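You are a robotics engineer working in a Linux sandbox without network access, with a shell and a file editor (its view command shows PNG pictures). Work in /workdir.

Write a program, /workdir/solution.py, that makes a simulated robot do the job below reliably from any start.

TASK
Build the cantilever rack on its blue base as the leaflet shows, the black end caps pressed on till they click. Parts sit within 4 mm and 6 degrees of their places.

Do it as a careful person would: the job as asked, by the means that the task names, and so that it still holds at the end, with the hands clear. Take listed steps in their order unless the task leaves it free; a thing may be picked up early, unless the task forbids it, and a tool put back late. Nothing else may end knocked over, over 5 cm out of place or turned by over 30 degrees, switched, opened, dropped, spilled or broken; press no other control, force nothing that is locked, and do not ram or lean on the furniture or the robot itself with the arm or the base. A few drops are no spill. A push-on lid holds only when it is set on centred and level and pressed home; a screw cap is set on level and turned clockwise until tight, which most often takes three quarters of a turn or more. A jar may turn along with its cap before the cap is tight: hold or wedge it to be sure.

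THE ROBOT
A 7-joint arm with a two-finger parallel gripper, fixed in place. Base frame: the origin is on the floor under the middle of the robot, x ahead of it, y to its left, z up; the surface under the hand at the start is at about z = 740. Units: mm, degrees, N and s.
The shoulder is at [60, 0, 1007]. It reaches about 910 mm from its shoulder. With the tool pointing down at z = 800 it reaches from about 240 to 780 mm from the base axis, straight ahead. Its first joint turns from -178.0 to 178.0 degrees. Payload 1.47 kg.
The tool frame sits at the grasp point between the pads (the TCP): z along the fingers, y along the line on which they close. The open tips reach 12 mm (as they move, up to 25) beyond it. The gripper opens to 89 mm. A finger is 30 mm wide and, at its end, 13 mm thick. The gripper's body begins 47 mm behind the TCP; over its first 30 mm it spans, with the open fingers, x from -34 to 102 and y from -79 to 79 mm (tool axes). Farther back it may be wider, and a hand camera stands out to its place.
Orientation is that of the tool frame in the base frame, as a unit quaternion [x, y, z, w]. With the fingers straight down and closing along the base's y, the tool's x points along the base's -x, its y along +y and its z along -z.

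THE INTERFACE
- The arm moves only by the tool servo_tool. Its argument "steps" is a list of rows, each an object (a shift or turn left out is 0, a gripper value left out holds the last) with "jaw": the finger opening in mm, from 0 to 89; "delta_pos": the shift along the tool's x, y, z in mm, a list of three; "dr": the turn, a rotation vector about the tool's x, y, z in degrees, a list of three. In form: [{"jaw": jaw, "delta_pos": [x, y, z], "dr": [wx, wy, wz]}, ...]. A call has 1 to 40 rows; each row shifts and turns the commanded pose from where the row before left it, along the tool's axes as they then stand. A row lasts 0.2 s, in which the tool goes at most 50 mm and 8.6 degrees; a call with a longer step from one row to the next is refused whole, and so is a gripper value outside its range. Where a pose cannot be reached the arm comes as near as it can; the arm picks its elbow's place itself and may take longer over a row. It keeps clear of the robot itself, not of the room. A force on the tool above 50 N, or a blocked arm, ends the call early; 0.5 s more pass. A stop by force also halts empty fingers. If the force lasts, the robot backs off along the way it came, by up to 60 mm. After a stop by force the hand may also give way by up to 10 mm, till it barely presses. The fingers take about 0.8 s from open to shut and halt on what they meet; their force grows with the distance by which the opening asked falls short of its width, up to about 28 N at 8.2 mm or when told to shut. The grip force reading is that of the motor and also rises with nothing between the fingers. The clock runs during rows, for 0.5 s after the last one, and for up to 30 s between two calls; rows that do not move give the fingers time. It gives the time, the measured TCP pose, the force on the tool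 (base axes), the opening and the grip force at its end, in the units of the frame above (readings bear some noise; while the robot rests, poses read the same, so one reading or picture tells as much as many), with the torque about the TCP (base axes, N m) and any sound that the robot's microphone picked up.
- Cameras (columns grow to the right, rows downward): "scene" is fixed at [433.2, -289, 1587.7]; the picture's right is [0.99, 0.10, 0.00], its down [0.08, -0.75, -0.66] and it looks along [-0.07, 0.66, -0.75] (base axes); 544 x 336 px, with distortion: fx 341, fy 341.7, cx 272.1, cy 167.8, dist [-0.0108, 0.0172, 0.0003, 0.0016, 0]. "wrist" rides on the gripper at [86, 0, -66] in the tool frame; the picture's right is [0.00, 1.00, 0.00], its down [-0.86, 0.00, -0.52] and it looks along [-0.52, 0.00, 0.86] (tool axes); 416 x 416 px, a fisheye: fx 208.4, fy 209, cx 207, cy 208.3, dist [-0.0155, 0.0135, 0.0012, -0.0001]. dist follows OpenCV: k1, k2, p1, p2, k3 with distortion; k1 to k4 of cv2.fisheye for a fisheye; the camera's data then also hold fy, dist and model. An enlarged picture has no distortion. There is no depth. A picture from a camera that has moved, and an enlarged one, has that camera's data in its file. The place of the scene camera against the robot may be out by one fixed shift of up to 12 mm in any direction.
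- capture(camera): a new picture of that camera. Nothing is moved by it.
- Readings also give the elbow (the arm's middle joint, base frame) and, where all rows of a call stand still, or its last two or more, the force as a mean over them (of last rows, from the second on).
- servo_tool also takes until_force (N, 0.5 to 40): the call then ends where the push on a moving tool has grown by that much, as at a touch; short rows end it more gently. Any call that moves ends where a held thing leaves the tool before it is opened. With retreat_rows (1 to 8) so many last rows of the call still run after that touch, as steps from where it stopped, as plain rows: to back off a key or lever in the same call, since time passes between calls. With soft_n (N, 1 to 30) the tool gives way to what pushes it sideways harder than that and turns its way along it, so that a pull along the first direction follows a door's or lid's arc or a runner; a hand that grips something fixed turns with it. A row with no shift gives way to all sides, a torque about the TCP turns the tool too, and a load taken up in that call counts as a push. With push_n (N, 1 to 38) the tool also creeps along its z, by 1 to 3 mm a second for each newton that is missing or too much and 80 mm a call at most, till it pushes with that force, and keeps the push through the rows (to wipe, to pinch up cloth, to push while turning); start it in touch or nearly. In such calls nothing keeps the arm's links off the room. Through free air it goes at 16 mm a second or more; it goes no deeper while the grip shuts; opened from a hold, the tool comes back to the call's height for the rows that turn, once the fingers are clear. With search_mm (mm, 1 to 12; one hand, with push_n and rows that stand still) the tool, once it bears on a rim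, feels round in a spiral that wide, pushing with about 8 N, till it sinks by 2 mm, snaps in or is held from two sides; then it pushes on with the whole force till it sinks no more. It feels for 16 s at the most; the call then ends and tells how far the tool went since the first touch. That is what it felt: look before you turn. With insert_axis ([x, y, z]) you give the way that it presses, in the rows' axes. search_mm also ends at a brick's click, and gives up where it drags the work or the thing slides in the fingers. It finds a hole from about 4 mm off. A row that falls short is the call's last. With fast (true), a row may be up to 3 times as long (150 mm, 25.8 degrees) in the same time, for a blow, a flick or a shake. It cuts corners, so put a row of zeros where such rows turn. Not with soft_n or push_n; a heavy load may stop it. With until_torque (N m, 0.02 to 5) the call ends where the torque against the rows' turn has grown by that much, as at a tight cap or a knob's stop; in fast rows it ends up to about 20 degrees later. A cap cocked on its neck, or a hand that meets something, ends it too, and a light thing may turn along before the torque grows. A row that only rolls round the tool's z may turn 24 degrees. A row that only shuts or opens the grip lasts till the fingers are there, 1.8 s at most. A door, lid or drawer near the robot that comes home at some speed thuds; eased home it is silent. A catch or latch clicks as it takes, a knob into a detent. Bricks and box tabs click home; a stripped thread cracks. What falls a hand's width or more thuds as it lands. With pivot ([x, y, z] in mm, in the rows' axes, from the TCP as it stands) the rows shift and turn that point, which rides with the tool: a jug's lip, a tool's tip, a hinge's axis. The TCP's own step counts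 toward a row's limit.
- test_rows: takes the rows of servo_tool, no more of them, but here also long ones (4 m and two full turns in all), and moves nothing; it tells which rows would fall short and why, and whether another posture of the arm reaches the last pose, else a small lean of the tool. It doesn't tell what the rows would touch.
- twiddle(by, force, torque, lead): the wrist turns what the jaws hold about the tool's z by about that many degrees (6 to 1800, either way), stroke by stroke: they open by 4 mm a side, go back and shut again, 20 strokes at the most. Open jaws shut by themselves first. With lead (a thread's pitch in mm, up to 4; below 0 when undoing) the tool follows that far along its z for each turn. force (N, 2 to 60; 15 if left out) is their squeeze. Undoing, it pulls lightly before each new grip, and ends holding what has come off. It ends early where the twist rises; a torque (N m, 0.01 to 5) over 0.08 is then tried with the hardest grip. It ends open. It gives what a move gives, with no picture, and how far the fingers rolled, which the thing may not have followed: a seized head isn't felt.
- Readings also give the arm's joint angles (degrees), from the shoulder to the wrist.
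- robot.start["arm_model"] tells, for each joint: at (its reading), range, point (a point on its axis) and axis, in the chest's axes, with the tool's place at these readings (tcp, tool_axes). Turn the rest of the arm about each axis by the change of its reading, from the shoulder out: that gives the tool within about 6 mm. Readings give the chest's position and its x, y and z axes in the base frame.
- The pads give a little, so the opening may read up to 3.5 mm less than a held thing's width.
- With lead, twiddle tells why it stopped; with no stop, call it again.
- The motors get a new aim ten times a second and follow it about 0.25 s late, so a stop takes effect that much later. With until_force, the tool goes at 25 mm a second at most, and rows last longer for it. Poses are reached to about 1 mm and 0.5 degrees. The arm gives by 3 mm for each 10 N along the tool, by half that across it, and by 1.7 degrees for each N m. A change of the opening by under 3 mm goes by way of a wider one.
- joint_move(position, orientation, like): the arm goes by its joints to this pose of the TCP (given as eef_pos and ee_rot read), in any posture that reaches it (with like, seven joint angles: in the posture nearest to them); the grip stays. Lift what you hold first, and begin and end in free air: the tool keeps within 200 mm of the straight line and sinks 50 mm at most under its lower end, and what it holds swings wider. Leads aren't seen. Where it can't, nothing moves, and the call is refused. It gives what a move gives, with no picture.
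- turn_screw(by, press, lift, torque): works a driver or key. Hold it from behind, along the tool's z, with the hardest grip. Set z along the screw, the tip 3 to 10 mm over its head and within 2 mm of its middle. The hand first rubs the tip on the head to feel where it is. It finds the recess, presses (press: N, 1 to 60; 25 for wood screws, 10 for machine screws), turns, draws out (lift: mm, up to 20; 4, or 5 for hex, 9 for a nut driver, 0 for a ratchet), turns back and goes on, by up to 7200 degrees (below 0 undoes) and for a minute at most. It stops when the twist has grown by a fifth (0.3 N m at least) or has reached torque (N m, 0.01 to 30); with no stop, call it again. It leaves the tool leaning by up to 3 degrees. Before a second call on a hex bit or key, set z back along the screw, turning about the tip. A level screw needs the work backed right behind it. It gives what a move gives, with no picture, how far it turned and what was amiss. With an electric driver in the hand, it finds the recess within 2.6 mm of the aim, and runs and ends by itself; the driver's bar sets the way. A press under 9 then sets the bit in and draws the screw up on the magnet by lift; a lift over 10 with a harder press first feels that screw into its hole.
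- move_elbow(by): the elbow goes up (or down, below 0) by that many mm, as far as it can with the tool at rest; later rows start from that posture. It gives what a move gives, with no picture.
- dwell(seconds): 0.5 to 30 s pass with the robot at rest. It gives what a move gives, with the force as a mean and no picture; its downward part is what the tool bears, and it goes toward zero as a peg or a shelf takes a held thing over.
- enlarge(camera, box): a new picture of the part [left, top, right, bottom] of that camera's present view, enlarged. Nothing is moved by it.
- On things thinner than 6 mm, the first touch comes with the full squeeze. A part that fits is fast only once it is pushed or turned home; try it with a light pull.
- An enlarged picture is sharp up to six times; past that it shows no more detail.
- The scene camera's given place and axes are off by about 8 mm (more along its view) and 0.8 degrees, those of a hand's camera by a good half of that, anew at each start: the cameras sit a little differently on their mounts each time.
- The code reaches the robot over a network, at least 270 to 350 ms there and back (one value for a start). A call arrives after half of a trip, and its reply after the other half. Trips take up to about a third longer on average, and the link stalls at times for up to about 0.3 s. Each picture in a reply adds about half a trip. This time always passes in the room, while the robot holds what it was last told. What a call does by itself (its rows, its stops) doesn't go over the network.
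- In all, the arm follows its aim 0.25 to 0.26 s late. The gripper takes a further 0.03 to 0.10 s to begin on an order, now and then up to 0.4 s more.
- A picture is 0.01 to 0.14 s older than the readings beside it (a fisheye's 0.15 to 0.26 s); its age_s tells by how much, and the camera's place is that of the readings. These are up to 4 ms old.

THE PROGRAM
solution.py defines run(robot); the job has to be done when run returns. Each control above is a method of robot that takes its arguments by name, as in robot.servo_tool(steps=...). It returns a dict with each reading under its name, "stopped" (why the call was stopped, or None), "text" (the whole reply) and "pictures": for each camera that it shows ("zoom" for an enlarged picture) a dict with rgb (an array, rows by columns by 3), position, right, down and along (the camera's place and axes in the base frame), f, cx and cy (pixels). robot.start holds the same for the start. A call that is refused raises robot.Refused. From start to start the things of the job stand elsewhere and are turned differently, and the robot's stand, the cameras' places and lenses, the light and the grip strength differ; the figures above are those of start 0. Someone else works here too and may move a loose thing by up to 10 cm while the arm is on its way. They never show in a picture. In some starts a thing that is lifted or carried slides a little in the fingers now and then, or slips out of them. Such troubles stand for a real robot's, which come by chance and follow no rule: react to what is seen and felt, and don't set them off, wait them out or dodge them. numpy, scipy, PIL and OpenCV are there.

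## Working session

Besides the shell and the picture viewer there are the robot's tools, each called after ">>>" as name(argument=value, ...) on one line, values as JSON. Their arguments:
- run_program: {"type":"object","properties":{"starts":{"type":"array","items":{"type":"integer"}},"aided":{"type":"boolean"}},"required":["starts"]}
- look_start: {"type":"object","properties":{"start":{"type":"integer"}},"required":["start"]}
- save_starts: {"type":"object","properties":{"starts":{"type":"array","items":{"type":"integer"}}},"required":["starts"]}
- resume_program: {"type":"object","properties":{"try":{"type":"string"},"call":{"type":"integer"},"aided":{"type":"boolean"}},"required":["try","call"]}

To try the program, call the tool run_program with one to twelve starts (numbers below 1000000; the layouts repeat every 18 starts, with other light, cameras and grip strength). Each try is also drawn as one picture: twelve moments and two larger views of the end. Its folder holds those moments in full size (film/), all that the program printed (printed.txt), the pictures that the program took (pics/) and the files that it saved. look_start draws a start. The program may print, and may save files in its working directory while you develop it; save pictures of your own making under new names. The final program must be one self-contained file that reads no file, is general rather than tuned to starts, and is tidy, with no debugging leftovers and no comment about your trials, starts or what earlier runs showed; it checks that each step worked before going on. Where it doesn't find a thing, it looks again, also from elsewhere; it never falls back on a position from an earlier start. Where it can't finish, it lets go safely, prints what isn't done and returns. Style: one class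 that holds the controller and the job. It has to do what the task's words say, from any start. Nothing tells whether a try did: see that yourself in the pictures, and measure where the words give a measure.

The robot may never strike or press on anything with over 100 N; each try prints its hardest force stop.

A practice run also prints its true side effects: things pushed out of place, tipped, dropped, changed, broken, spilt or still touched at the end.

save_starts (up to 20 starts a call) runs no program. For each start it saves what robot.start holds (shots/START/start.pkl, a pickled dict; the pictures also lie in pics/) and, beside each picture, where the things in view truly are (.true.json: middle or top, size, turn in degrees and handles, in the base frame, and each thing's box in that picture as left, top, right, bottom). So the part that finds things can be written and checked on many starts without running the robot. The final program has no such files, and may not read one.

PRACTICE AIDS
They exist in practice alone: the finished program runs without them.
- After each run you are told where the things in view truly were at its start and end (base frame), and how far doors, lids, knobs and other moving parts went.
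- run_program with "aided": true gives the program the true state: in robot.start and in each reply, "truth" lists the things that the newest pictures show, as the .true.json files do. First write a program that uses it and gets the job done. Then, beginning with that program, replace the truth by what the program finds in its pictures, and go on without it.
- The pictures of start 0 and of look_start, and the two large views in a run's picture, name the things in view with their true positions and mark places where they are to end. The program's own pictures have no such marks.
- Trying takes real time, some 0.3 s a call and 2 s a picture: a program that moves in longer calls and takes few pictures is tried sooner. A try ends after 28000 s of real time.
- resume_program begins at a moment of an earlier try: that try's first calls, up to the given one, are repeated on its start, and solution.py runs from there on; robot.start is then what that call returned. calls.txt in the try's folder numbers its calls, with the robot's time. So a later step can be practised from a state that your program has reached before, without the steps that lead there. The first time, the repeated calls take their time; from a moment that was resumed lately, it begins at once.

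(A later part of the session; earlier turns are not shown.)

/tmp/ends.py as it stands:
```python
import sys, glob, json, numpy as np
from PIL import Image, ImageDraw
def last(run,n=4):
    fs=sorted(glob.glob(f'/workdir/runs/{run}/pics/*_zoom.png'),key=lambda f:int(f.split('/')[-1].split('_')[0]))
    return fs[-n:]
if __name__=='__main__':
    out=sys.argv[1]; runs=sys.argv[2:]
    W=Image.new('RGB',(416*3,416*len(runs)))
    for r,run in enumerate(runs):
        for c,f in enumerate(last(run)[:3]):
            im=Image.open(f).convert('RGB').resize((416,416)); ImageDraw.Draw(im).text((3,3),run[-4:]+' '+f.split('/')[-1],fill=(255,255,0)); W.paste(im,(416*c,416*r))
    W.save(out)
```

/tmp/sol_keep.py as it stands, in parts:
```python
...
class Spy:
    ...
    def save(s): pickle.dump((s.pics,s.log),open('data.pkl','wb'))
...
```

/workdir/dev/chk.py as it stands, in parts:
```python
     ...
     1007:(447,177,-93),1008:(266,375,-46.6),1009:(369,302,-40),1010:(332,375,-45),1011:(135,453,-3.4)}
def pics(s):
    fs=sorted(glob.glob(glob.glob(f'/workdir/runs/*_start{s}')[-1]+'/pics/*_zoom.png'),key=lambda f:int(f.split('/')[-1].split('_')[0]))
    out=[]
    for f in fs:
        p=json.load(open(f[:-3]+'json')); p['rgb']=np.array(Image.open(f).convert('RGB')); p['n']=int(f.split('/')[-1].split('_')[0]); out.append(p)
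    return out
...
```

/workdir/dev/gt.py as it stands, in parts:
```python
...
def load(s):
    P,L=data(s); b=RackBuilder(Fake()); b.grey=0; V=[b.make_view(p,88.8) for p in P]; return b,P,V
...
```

View /tmp/g.png

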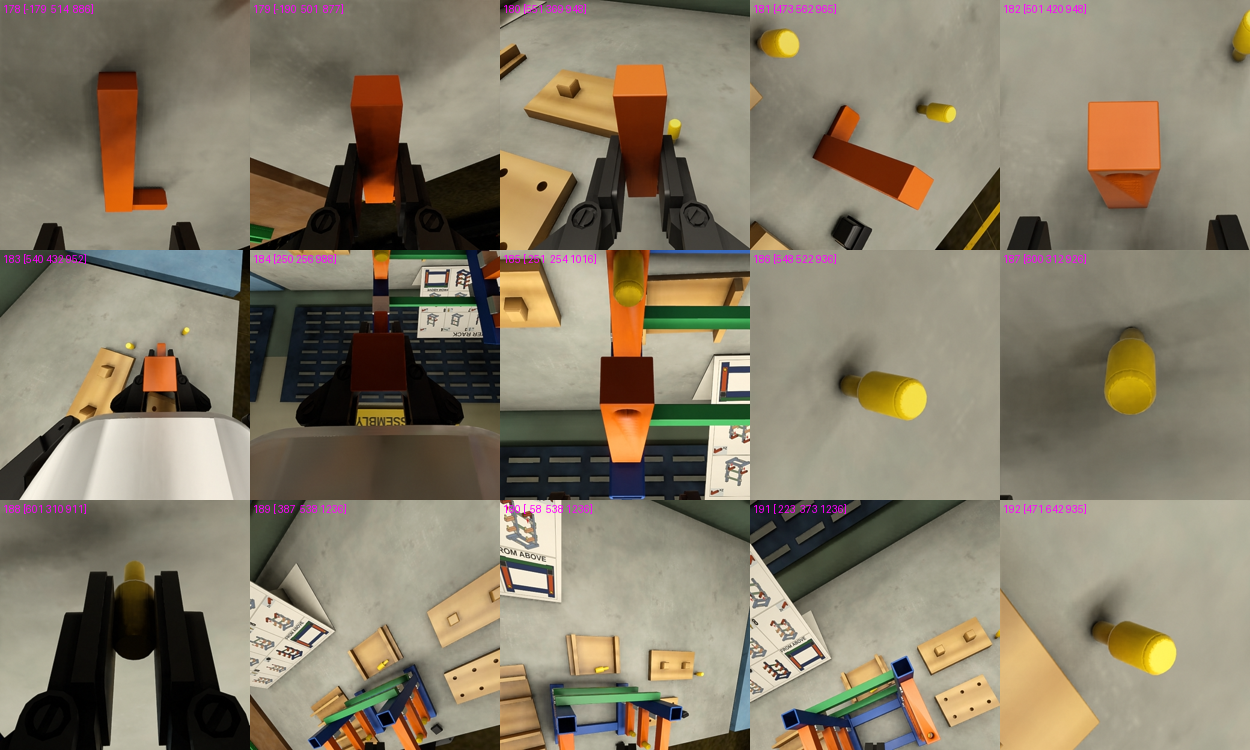

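```bash
cd /workdir; cp dev/final_046.py solution.py; cmp solution.py runs/046_start1011/solution.py && echo "identical to the file that was run"; md5sum solution.py; wc -l solution.py; python3 -c "import ast;ast.parse(open('solution.py').read());print('parses')"; grep -n "^import\|^from\|^class \|print(\|open(\|pickle\|truth" solution.py; grep -n -i "start [0-9]\|trial\b\|earlier run\|debug\|TODO\b" solution.py | head; sed -n 1,22p solution.py
```

```text
identical to the file that was run
1d907b219001b60dccc262656aca9b45  solution.py
2579 solution.py
parses
10:from itertools import product
11:from types import SimpleNamespace
13:import cv2
14:import numpy as np
15:from scipy.linalg import block_diag
16:from scipy.sparse.csgraph import dijkstra
17:from scipy.spatial import ConvexHull
18:from scipy.spatial.transform import Rotation
748:class Record(SimpleNamespace):
820:class Stuck(Exception):
824:class RackBuilder:
2565:                print(f'Trouble: {trouble}.')
2572:            print(f'Trouble: {trouble}.')
2575:        print(f"Not done. Still to be fitted: {', '.join(left)}." if left else 'The rack is built.')
355:        todo = np.flatnonzero(in_reach(targets) & (cost > 0.5 + (swing / 45) ** 2))
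356:        if len(todo):
357:            joints, reached = solve_joints(targets[todo], first_guess(targets[todo], swing), 10)
361:            better = price < cost[todo]
362:            best[todo[better]], cost[todo[better]] = joints[better], price[better]
1070:        best, self.mount = max(trials, key=lambda trial: trial[0].score, default=(None, CAMERA))
1616:            todo = np.flatnonzero([site.thing is thing for site in sites])
1618:                bodies = path[todo, stages, None] @ (HAND if body is HAND else body[todo, None])
1619:                gap = clearance(bodies.reshape(len(todo), np.prod(bodies.shape[1:3]), 4, 4), solid, enough)
1620:                gap = np.minimum(gap + 1.5 * (body is HAND) * in_hand[todo], enough)
"""Build the cantilever rack on its base, in the order of the leaflet.

The wrist camera finds every part, holder and obstacle by fitting its known shape to the pictures. Each
part is then gripped in a way that suits its place in the rack (it is set down and gripped anew where it
lies badly), measured in the fingers, and fed into its place by sight and feel.

Lengths are in mm, angles in degrees and forces in N. A pose is a 4 x 4 matrix; so is a box, which maps the
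cube from -1 to 1 to the space that it fills.
"""
from itertools import product
from types import SimpleNamespace

import cv2
import numpy as np
from scipy.linalg import block_diag
from scipy.sparse.csgraph import dijkstra
from scipy.spatial import ConvexHull
from scipy.spatial.transform import Rotation

TABLE_Z = 740.0
SHOULDER = np.array([60.0, 0.0, 1007.0])
UP = np.array([0.0, 0.0, 1.0])
```

```bash
cd /workdir; python3 - <<'EOF'
from PIL import Image
import glob
fs=sorted(glob.glob('runs/046_start1003/film/*.png'))
ims=[Image.open(fs[i]).convert('RGB') for i in (0,5,6,11)]
w,h=ims[0].size; W=Image.new('RGB',(2*w,2*h))
for k,im in enumerate(ims): W.paste(im,(w*(k%2),h*(k//2)))
W.save('/tmp/h.png'); print(W.size)
EOF
python3 /tmp/ends.py /tmp/c.png 046_start1007 046_start1010 046_start1011
```

```text
(1280, 800)
```

View /tmp/h.png

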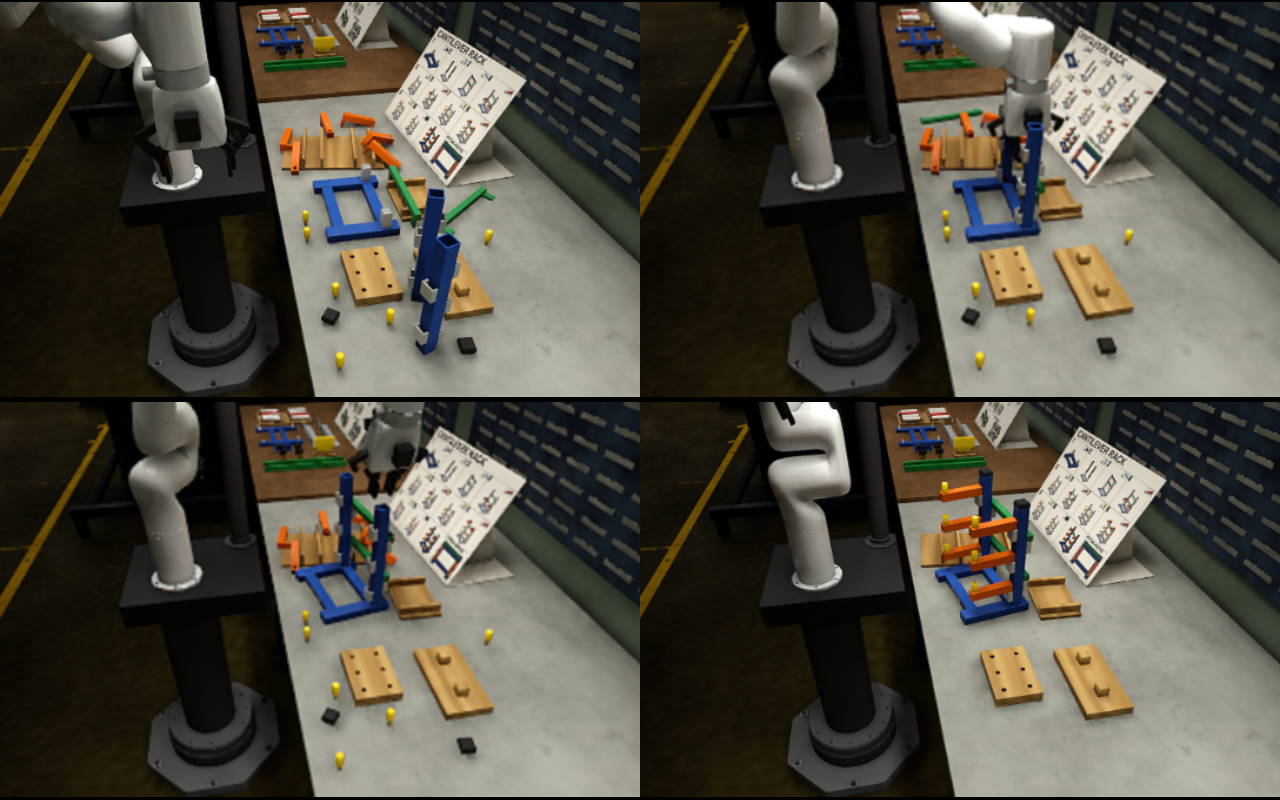

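View /tmp/c.png

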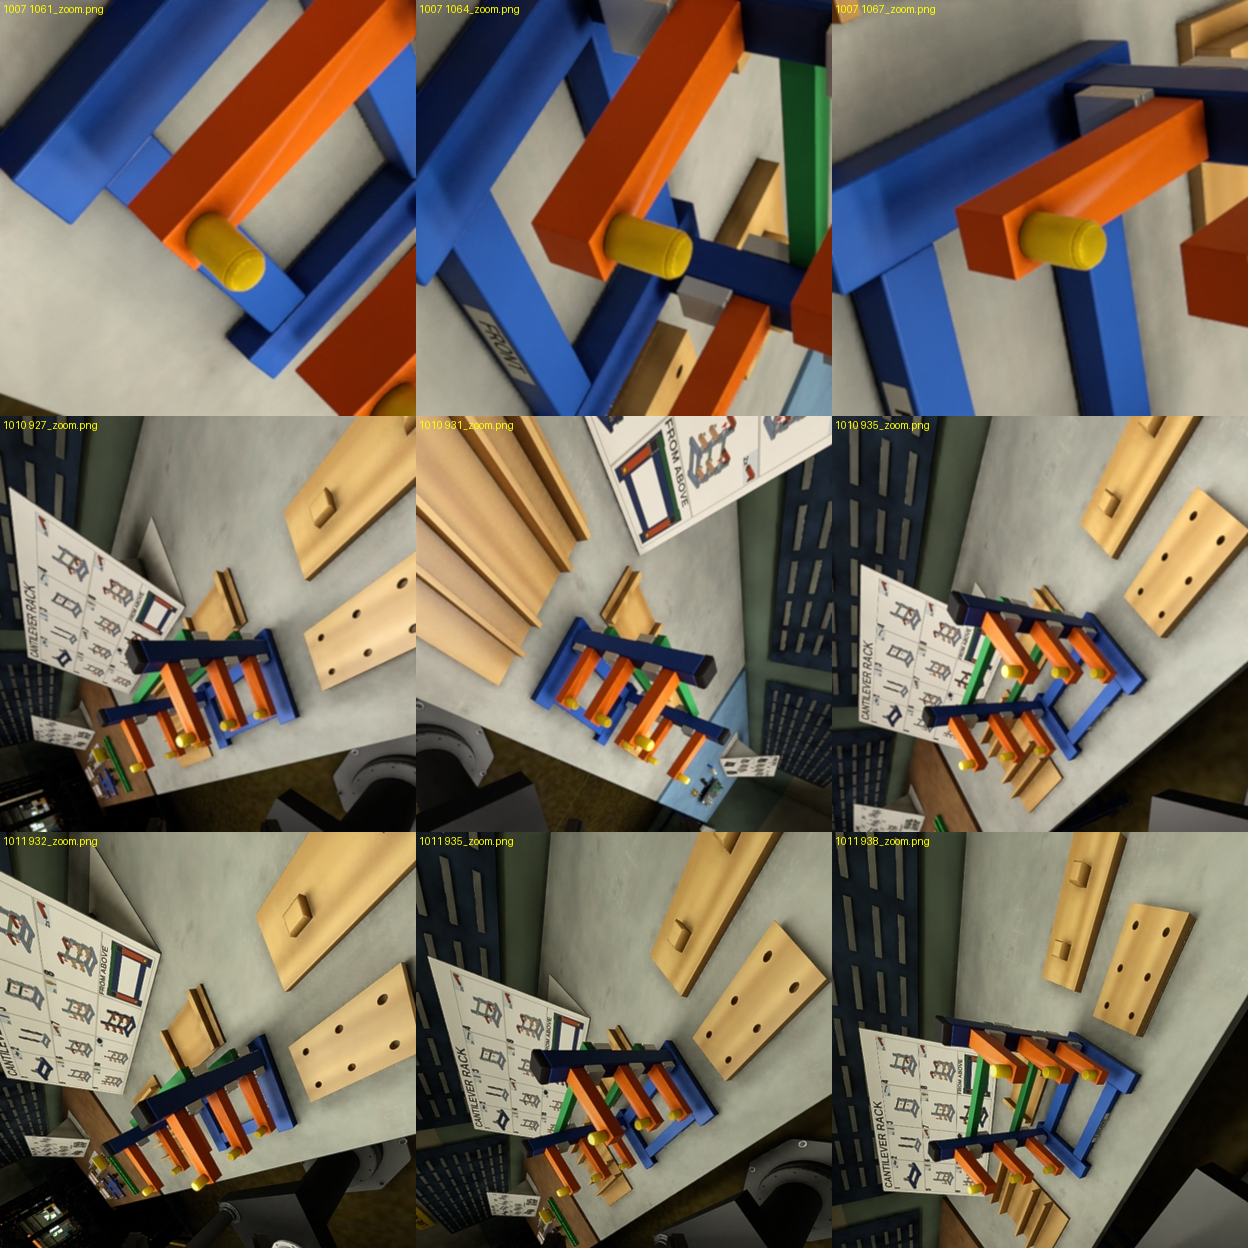

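>>> run_program(starts=[1012,1013,1014,1015])

```text
start 1012: the program ran to its end; ended at 1835 s after 1042 calls; force stops 0; side effects: none; picture: runs/048_start1012/film.png
truly, at the start (base frame, mm): blue rack base middle [245.0, 393.0, 771.0], turned -11.0 degrees; blue upright middle [683.0, 520.0, 860.0], turned 31.0 degrees; blue upright middle [517.0, 502.0, 878.0], turned -161.0 degrees; orange arm middle [-59.0, 323.0, 755.0], turned 99.0 degrees; yellow stop pin middle [455.0, 469.0, 759.0], turned 1.0 degrees; orange arm middle [15.0, 476.0, 765.0], turned 5.0 degrees; yellow stop pin middle [487.0, 296.0, 759.0], turned 9.0 degrees; orange arm middle [-21.0, 585.0, 755.0], turned -106.0 degrees; yellow stop pin middle [400.0, 526.0, 759.0], turned -33.0 degrees; orange arm middle [-119.0, 392.0, 750.0], turned 103.0 degrees; yellow stop pin middle [646.0, 412.0, 759.0], turned 142.0 degrees; orange arm middle [-104.0, 470.0, 750.0], turned 45.0 degrees; yellow stop pin middle [570.0, 311.0, 759.0], turned 17.0 degrees; orange arm middle [92.0, 604.0, 763.0], turned 102.0 degrees; yellow stop pin middle [397.0, 287.0, 759.0], turned -52.0 degrees; green back tie middle [412.0, 665.0, 747.0], turned -90.0 degrees
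truly, at the end (base frame, mm): blue rack base middle [245.0, 393.0, 771.0], turned -11.0 degrees; blue upright middle [342.0, 425.0, 882.0], turned -11.0 degrees; blue upright middle [165.0, 458.0, 882.0], turned -11.0 degrees; orange arm middle [154.0, 398.0, 798.0], turned -11.0 degrees; yellow stop pin middle [323.0, 325.0, 979.0], turned -133.0 degrees; orange arm middle [331.0, 363.0, 954.0], turned -11.0 degrees; yellow stop pin middle [324.0, 326.0, 823.0], turned 18.0 degrees; orange arm middle [330.0, 364.0, 876.0], turned -11.0 degrees; yellow stop pin middle [146.0, 357.0, 979.0], turned -80.0 degrees; orange arm middle [331.0, 365.0, 798.0], turned -11.0 degrees; yellow stop pin middle [146.0, 359.0, 901.0], turned -104.0 degrees; orange arm middle [154.0, 397.0, 876.0], turned -11.0 degrees; yellow stop pin middle [323.0, 326.0, 901.0], turned 46.0 degrees; orange arm middle [154.0, 396.0, 954.0], turned -11.0 degrees; yellow stop pin middle [147.0, 360.0, 823.0], turned -64.0 degrees; green back tie middle [257.0, 461.0, 917.0], turned -11.0 degrees
The rack is built.

start 1013: the program ran to its end; ended at 1785 s after 1025 calls; force stops 0; side effects: none; picture: runs/048_start1013/film.png
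truly, at the start (base frame, mm): blue rack base middle [336.0, 367.0, 771.0], turned -91.0 degrees; blue upright middle [428.0, 635.0, 860.0], turned 1.0 degrees; blue upright middle [749.0, 502.0, 860.0], turned 69.0 degrees; orange arm middle [-74.0, 309.0, 758.0], turned -7.0 degrees; yellow stop pin middle [472.0, 675.0, 759.0], turned 102.0 degrees; orange arm middle [-12.0, 581.0, 750.0], turned 3.0 degrees; yellow stop pin middle [779.0, 344.0, 759.0], turned -98.0 degrees; orange arm middle [177.0, 540.0, 750.0], turned -2.0 degrees; yellow stop pin middle [439.0, 527.0, 759.0], turned -67.0 degrees; orange arm middle [-138.0, 383.0, 750.0], turned 84.0 degrees; yellow stop pin middle [477.0, 336.0, 759.0], turned -120.0 degrees; orange arm middle [40.0, 498.0, 774.0], turned -7.0 degrees; yellow stop pin middle [460.0, 414.0, 759.0], turned 92.0 degrees; orange arm middle [-54.0, 490.0, 758.0], turned -90.0 degrees; yellow stop pin middle [691.0, 291.0, 759.0], turned 162.0 degrees; green back tie middle [309.0, 516.0, 762.0], turned 3.0 degrees
truly, at the end (base frame, mm): blue rack base middle [336.0, 367.0, 771.0], turned -91.0 degrees; blue upright middle [386.0, 457.0, 882.0], turned -91.0 degrees; blue upright middle [384.0, 277.0, 882.0], turned -91.0 degrees; orange arm middle [324.0, 458.0, 954.0], turned -91.0 degrees; yellow stop pin middle [284.0, 278.0, 823.0], turned -160.0 degrees; orange arm middle [325.0, 458.0, 876.0], turned -91.0 degrees; yellow stop pin middle [284.0, 459.0, 979.0], turned -57.0 degrees; orange arm middle [323.0, 277.0, 798.0], turned -91.0 degrees; yellow stop pin middle [285.0, 458.0, 901.0], turned -174.0 degrees; orange arm middle [323.0, 278.0, 876.0], turned -91.0 degrees; yellow stop pin middle [282.0, 278.0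, 979.0], turned -119.0 degrees; orange arm middle [325.0, 457.0, 798.0], turned -91.0 degrees; yellow stop pin middle [283.0, 278.0, 901.0], turned -133.0 degrees; orange arm middle [322.0, 277.0, 954.0], turned -91.0 degrees; yellow stop pin middle [286.0, 458.0, 823.0], turned 48.0 degrees; green back tie middle [405.0, 367.0, 917.0], turned -91.0 degrees
The rack is built.

start 1014: the program ran to its end; ended at 1441 s after 829 calls; force stops 0; side effects: none; picture: runs/048_start1014/film.png
truly, at the start (base frame, mm): blue rack base middle [337.0, 273.0, 771.0], turned -42.0 degrees; blue upright middle [427.0, 393.0, 780.0], turned -139.0 degrees; blue upright middle [540.0, 163.0, 860.0], turned 49.0 degrees; orange arm middle [32.0, 513.0, 750.0], turned -176.0 degrees; yellow stop pin middle [703.0, 77.0, 759.0], turned 42.0 degrees; orange arm middle [267.0, 422.0, 753.0], turned 145.0 degrees; yellow stop pin middle [547.0, -27.0, 759.0], turned 43.0 degrees; orange arm middle [203.0, 425.0, 774.0], turned -43.0 degrees; yellow stop pin middle [467.0, 317.0, 759.0], turned 39.0 degrees; orange arm middle [172.0, 679.0, 750.0], turned -4.0 degrees; yellow stop pin middle [432.0, 123.0, 765.0], turned -27.0 degrees; orange arm middle [182.0, 509.0, 773.0], turned -40.0 degrees; yellow stop pin middle [311.0, 143.0, 759.0], turned 28.0 degrees; orange arm middle [154.0, 352.0, 751.0], turned 65.0 degrees; yellow stop pin middle [627.0, 612.0, 747.0], turned -78.0 degrees; green back tie middle [637.0, 371.0, 747.0], turned -40.0 degrees
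truly, at the end (base frame, mm): blue rack base middle [337.0, 273.0, 771.0], turned -42.0 degrees; blue upright middle [436.0, 249.0, 882.0], turned -42.0 degrees; blue upright middle [302.0, 370.0, 882.0], turned -42.0 degrees; orange arm middle [395.0, 204.0, 876.0], turned -42.0 degrees; yellow stop pin middle [234.0, 295.0, 901.0], turned 15.0 degrees; orange arm middle [395.0, 203.0, 954.0], turned -42.0 degrees; yellow stop pin middle [369.0, 174.0, 901.0], turned 142.0 degrees; orange arm middle [261.0, 325.0, 798.0], turned -42.0 degrees; yellow stop pin middle [369.0, 174.0, 823.0], turned 13.0 degrees; orange arm middle [261.0, 324.0, 876.0], turned -42.0 degrees; yellow stop pin middle [235.0, 296.0, 823.0], turned -154.0 degrees; orange arm middle [396.0, 204.0, 798.0], turned -42.0 degrees; yellow stop pin middle [234.0, 294.0, 979.0], turned -125.0 degrees; orange arm middle [261.0, 323.0, 954.0], turned -42.0 degrees; yellow stop pin middle [368.0, 173.0, 979.0], turned 172.0 degrees; green back tie middle [383.0, 324.0, 917.0], turned -42.0 degrees
The rack is built.

start 1015: the program ran to its end; ended at 1624 s after 927 calls; force stops 0; side effects: none; picture: runs/048_start1015/film.png
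truly, at the start (base frame, mm): blue rack base middle [360.0, 361.0, 771.0], turned -179.0 degrees; blue upright middle [619.0, 167.0, 860.0], turned 34.0 degrees; blue upright middle [417.0, 220.0, 860.0], turned -35.0 degrees; orange arm middle [395.0, 727.0, 750.0], turned 158.0 degrees; yellow stop pin middle [347.0, 236.0, 759.0], turned -126.0 degrees; orange arm middle [331.0, 600.0, 759.0], turned 47.0 degrees; yellow stop pin middle [705.0, 169.0, 759.0], turned 107.0 degrees; orange arm middle [396.0, 574.0, 774.0], turned 27.0 degrees; yellow stop pin middle [636.0, 0.0, 759.0], turned 122.0 degrees; orange arm middle [519.0, 676.0, 750.0], turned 6.0 degrees; yellow stop pin middle [388.0, 7.0, 759.0], turned -144.0 degrees; orange arm middle [522.0, 569.0, 774.0], turned -90.0 degrees; yellow stop pin middle [680.0, 341.0, 759.0], turned -68.0 degrees; orange arm middle [523.0, 513.0, 774.0], turned -90.0 degrees; yellow stop pin middle [461.0, -135.0, 759.0], turned 179.0 degrees; green back tie middle [513.0, 323.0, 762.0], turned 95.0 degrees
truly, at the end (base frame, mm): blue rack base middle [360.0, 361.0, 771.0], turned -179.0 degrees; blue upright middle [271.0, 311.0, 882.0], turned -179.0 degrees; blue upright middle [451.0, 314.0, 882.0], turned -179.0 degrees; orange arm middle [450.0, 377.0, 954.0], turned -179.0 degrees; yellow stop pin middle [450.0, 417.0, 979.0], turned 76.0 degrees; orange arm middle [270.0, 373.0, 954.0], turned -179.0 degrees; yellow stop pin middle [269.0, 411.0, 823.0], turned -25.0 degrees; orange arm middle [450.0, 376.0, 876.0], turned -179.0 degrees; yellow stop pin middle [449.0, 415.0, 901.0], turned 38.0 degrees; orange arm middle [270.0, 372.0, 876.0], turned -179.0 degrees; yellow stop pin middle [270.0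, 413.0, 979.0], turned -80.0 degrees; orange arm middle [270.0, 371.0, 798.0], turned -179.0 degrees; yellow stop pin middle [269.0, 412.0, 901.0], turned 154.0 degrees; orange arm middle [450.0, 375.0, 798.0], turned -179.0 degrees; yellow stop pin middle [450.0, 415.0, 823.0], turned 67.0 degrees; green back tie middle [362.0, 293.0, 917.0], turned -179.0 degrees
The rack is built.
```

```bash
cd /workdir/dev; export OMP_NUM_THREADS=1 OPENBLAS_NUM_THREADS=1; sed -i 's/^def pics(s):/END.update({1012:(245,393,-10.6),1013:(336,367,-90.6),1014:(337,273,-42),1015:(360,361,-179.2)})\ndef pics(s):/' chk.py; sed -i 's/\[631,1000,.*1011\]/[1012,1013,1014,1015]/' /tmp/c3.py; timeout 90 python3 chk.py 1012 1013 1014 1015; timeout 90 python3 /tmp/c3.py
python3 - <<'EOF'
import glob,json,numpy as np
from PIL import Image, ImageDraw
W=Image.new('RGB',(300*4,300*4))
for r,(s,tops) in enumerate([(1012,[(342,425),(165,458)]),(1013,[(386,457),(384,277)]),(1014,[(436,249),(302,370)]),(1015,[(271,311),(451,314)])]):
    fs=sorted(glob.glob(f'/workdir/runs/048_start{s}/pics/*_zoom.png'),key=lambda f:int(f.split('/')[-1].split('_')[0]))[-5:]
    for c,t in enumerate(tops):
        cand=[]
        for f in fs:
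            p=json.load(open(f[:-3]+'json')); d=np.array([*t,1004.5])-p['position']; z=d@p['along']; u=p['cx']+p['f']*(d@p['right'])/z; v=p['cy']+p['f']*(d@p['down'])/z
            if 10<u<406 and 10<v<406: cand.append((p['f']/z*np.hypot(*d[:2])/np.linalg.norm(d),f,u,v,p['f']/z))
        for k,(m,f,u,v,sc) in enumerate(sorted(cand,reverse=True)[:2]):
            h=38*sc; im=Image.open(f).convert('RGB').transform((300,300),Image.EXTENT,(u-h,v-h,u+h,v+h),Image.BICUBIC)
            im=Image.fromarray((255*(np.array(im)/255)**0.6).astype(np.uint8)); ImageDraw.Draw(im).text((3,3),f'{s} cap{c} '+f.split('/')[-1],fill=(255,255,0)); W.paste(im,(300*(2*c+k),300*r))
W.save('/tmp/e.png')
EOF
cd /workdir; cmp solution.py runs/048_start1015/solution.py && echo "final file = tested file"
```

```text
1014 base [336. 274.] | cap off [ 0.6  0.4 -0.6] share 0.55 | cap off [-0.4  0.6 -0.3] share 0.52 | tie z817 off [-0.4 -0.3 -0.6] share 0.93 | tie z917 off [-0.   0.4  0.1] share 0.84
1015 base [361. 360.] | cap off [-0.1  0.1  0.9] share 0.52 | cap off [ 0.5 -0.2  0.4] share 0.57 | tie z817 off [-0.2 -0.2  0.2] share 0.87 | tie z917 off [0.5 0.1 0.2] share 0.78
1013 base [336. 366.] | cap off [ 0.1  0.4 -0.5] share 0.60 | cap off [ 1.  -0.2  0.2] share 0.43 | tie z817 off [ 0.2  0.7 -0.1] share 0.93 | tie z917 off [0.5 0.9 0.2] share 0.67
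1012 base [244. 394.] | cap off [-0.6 -0.   0.1] share 0.77 | cap off [-0.1  0.1  0.6] share 0.72 | tie z817 off [ 0.1 -0.7  0.2] share 0.88 | tie z917 off [-0.2  0.3  0.2] share 0.91
1014 | z817 green 0 of 77 (8 views) | z917 green 1 of 41 (5 views)
1013 | z817 green 1 of 216 (18 views) | z917 green 0 of 196 (13 views)
1012 | z817 green 0 of 80 (7 views) | z917 green 2 of 42 (6 views)
1015 | z817 green 0 of 248 (9 views) | z917 green 0 of 240 (8 views)
final file = tested file
```

View /tmp/e.png

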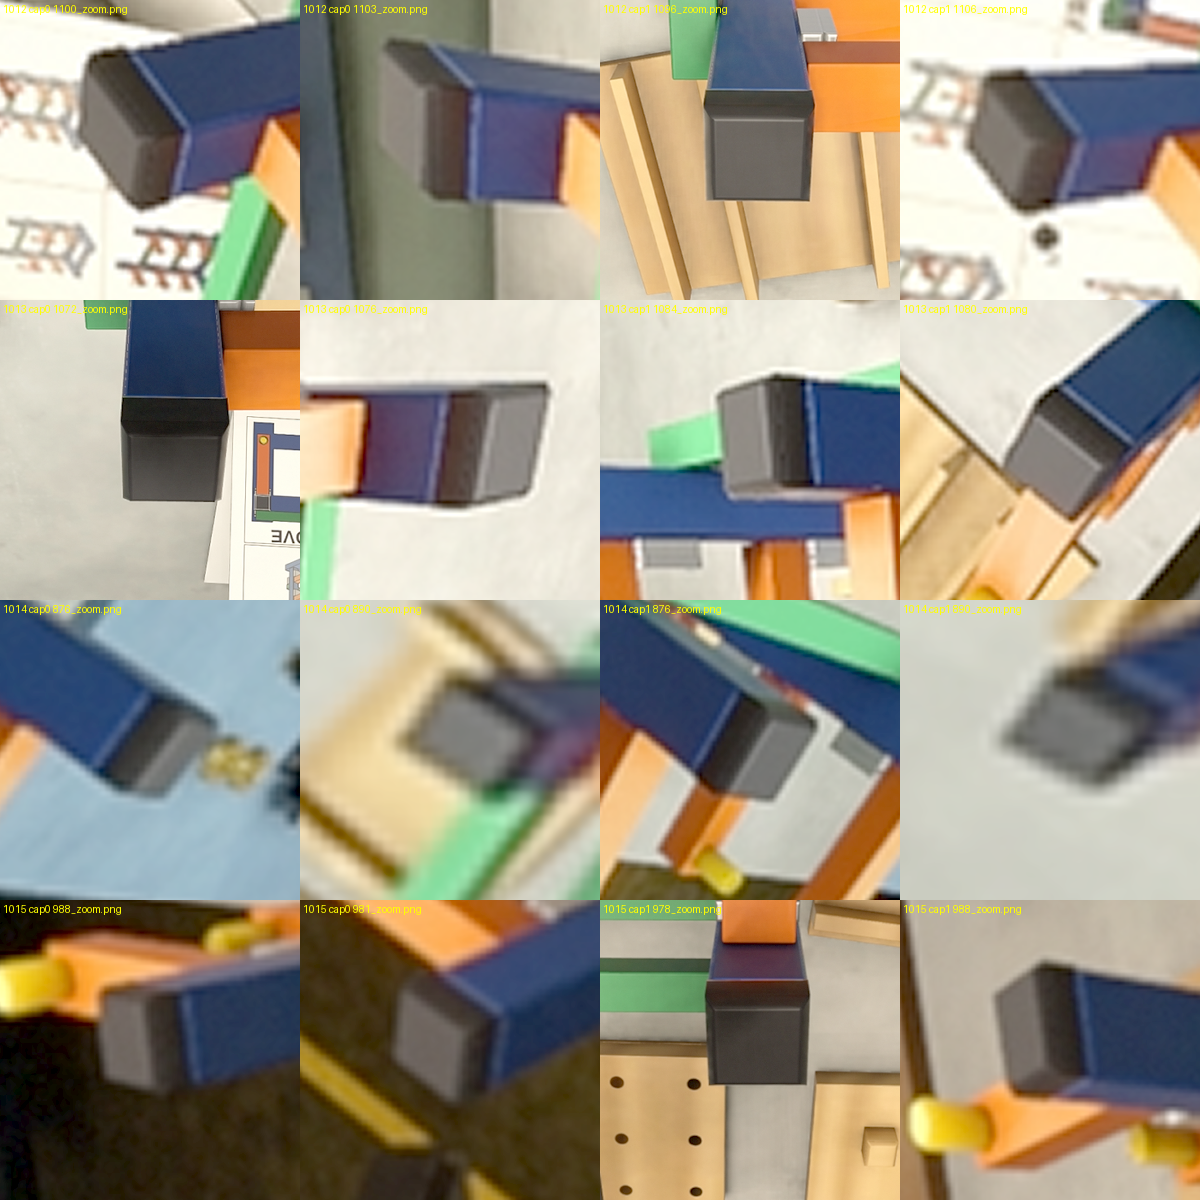

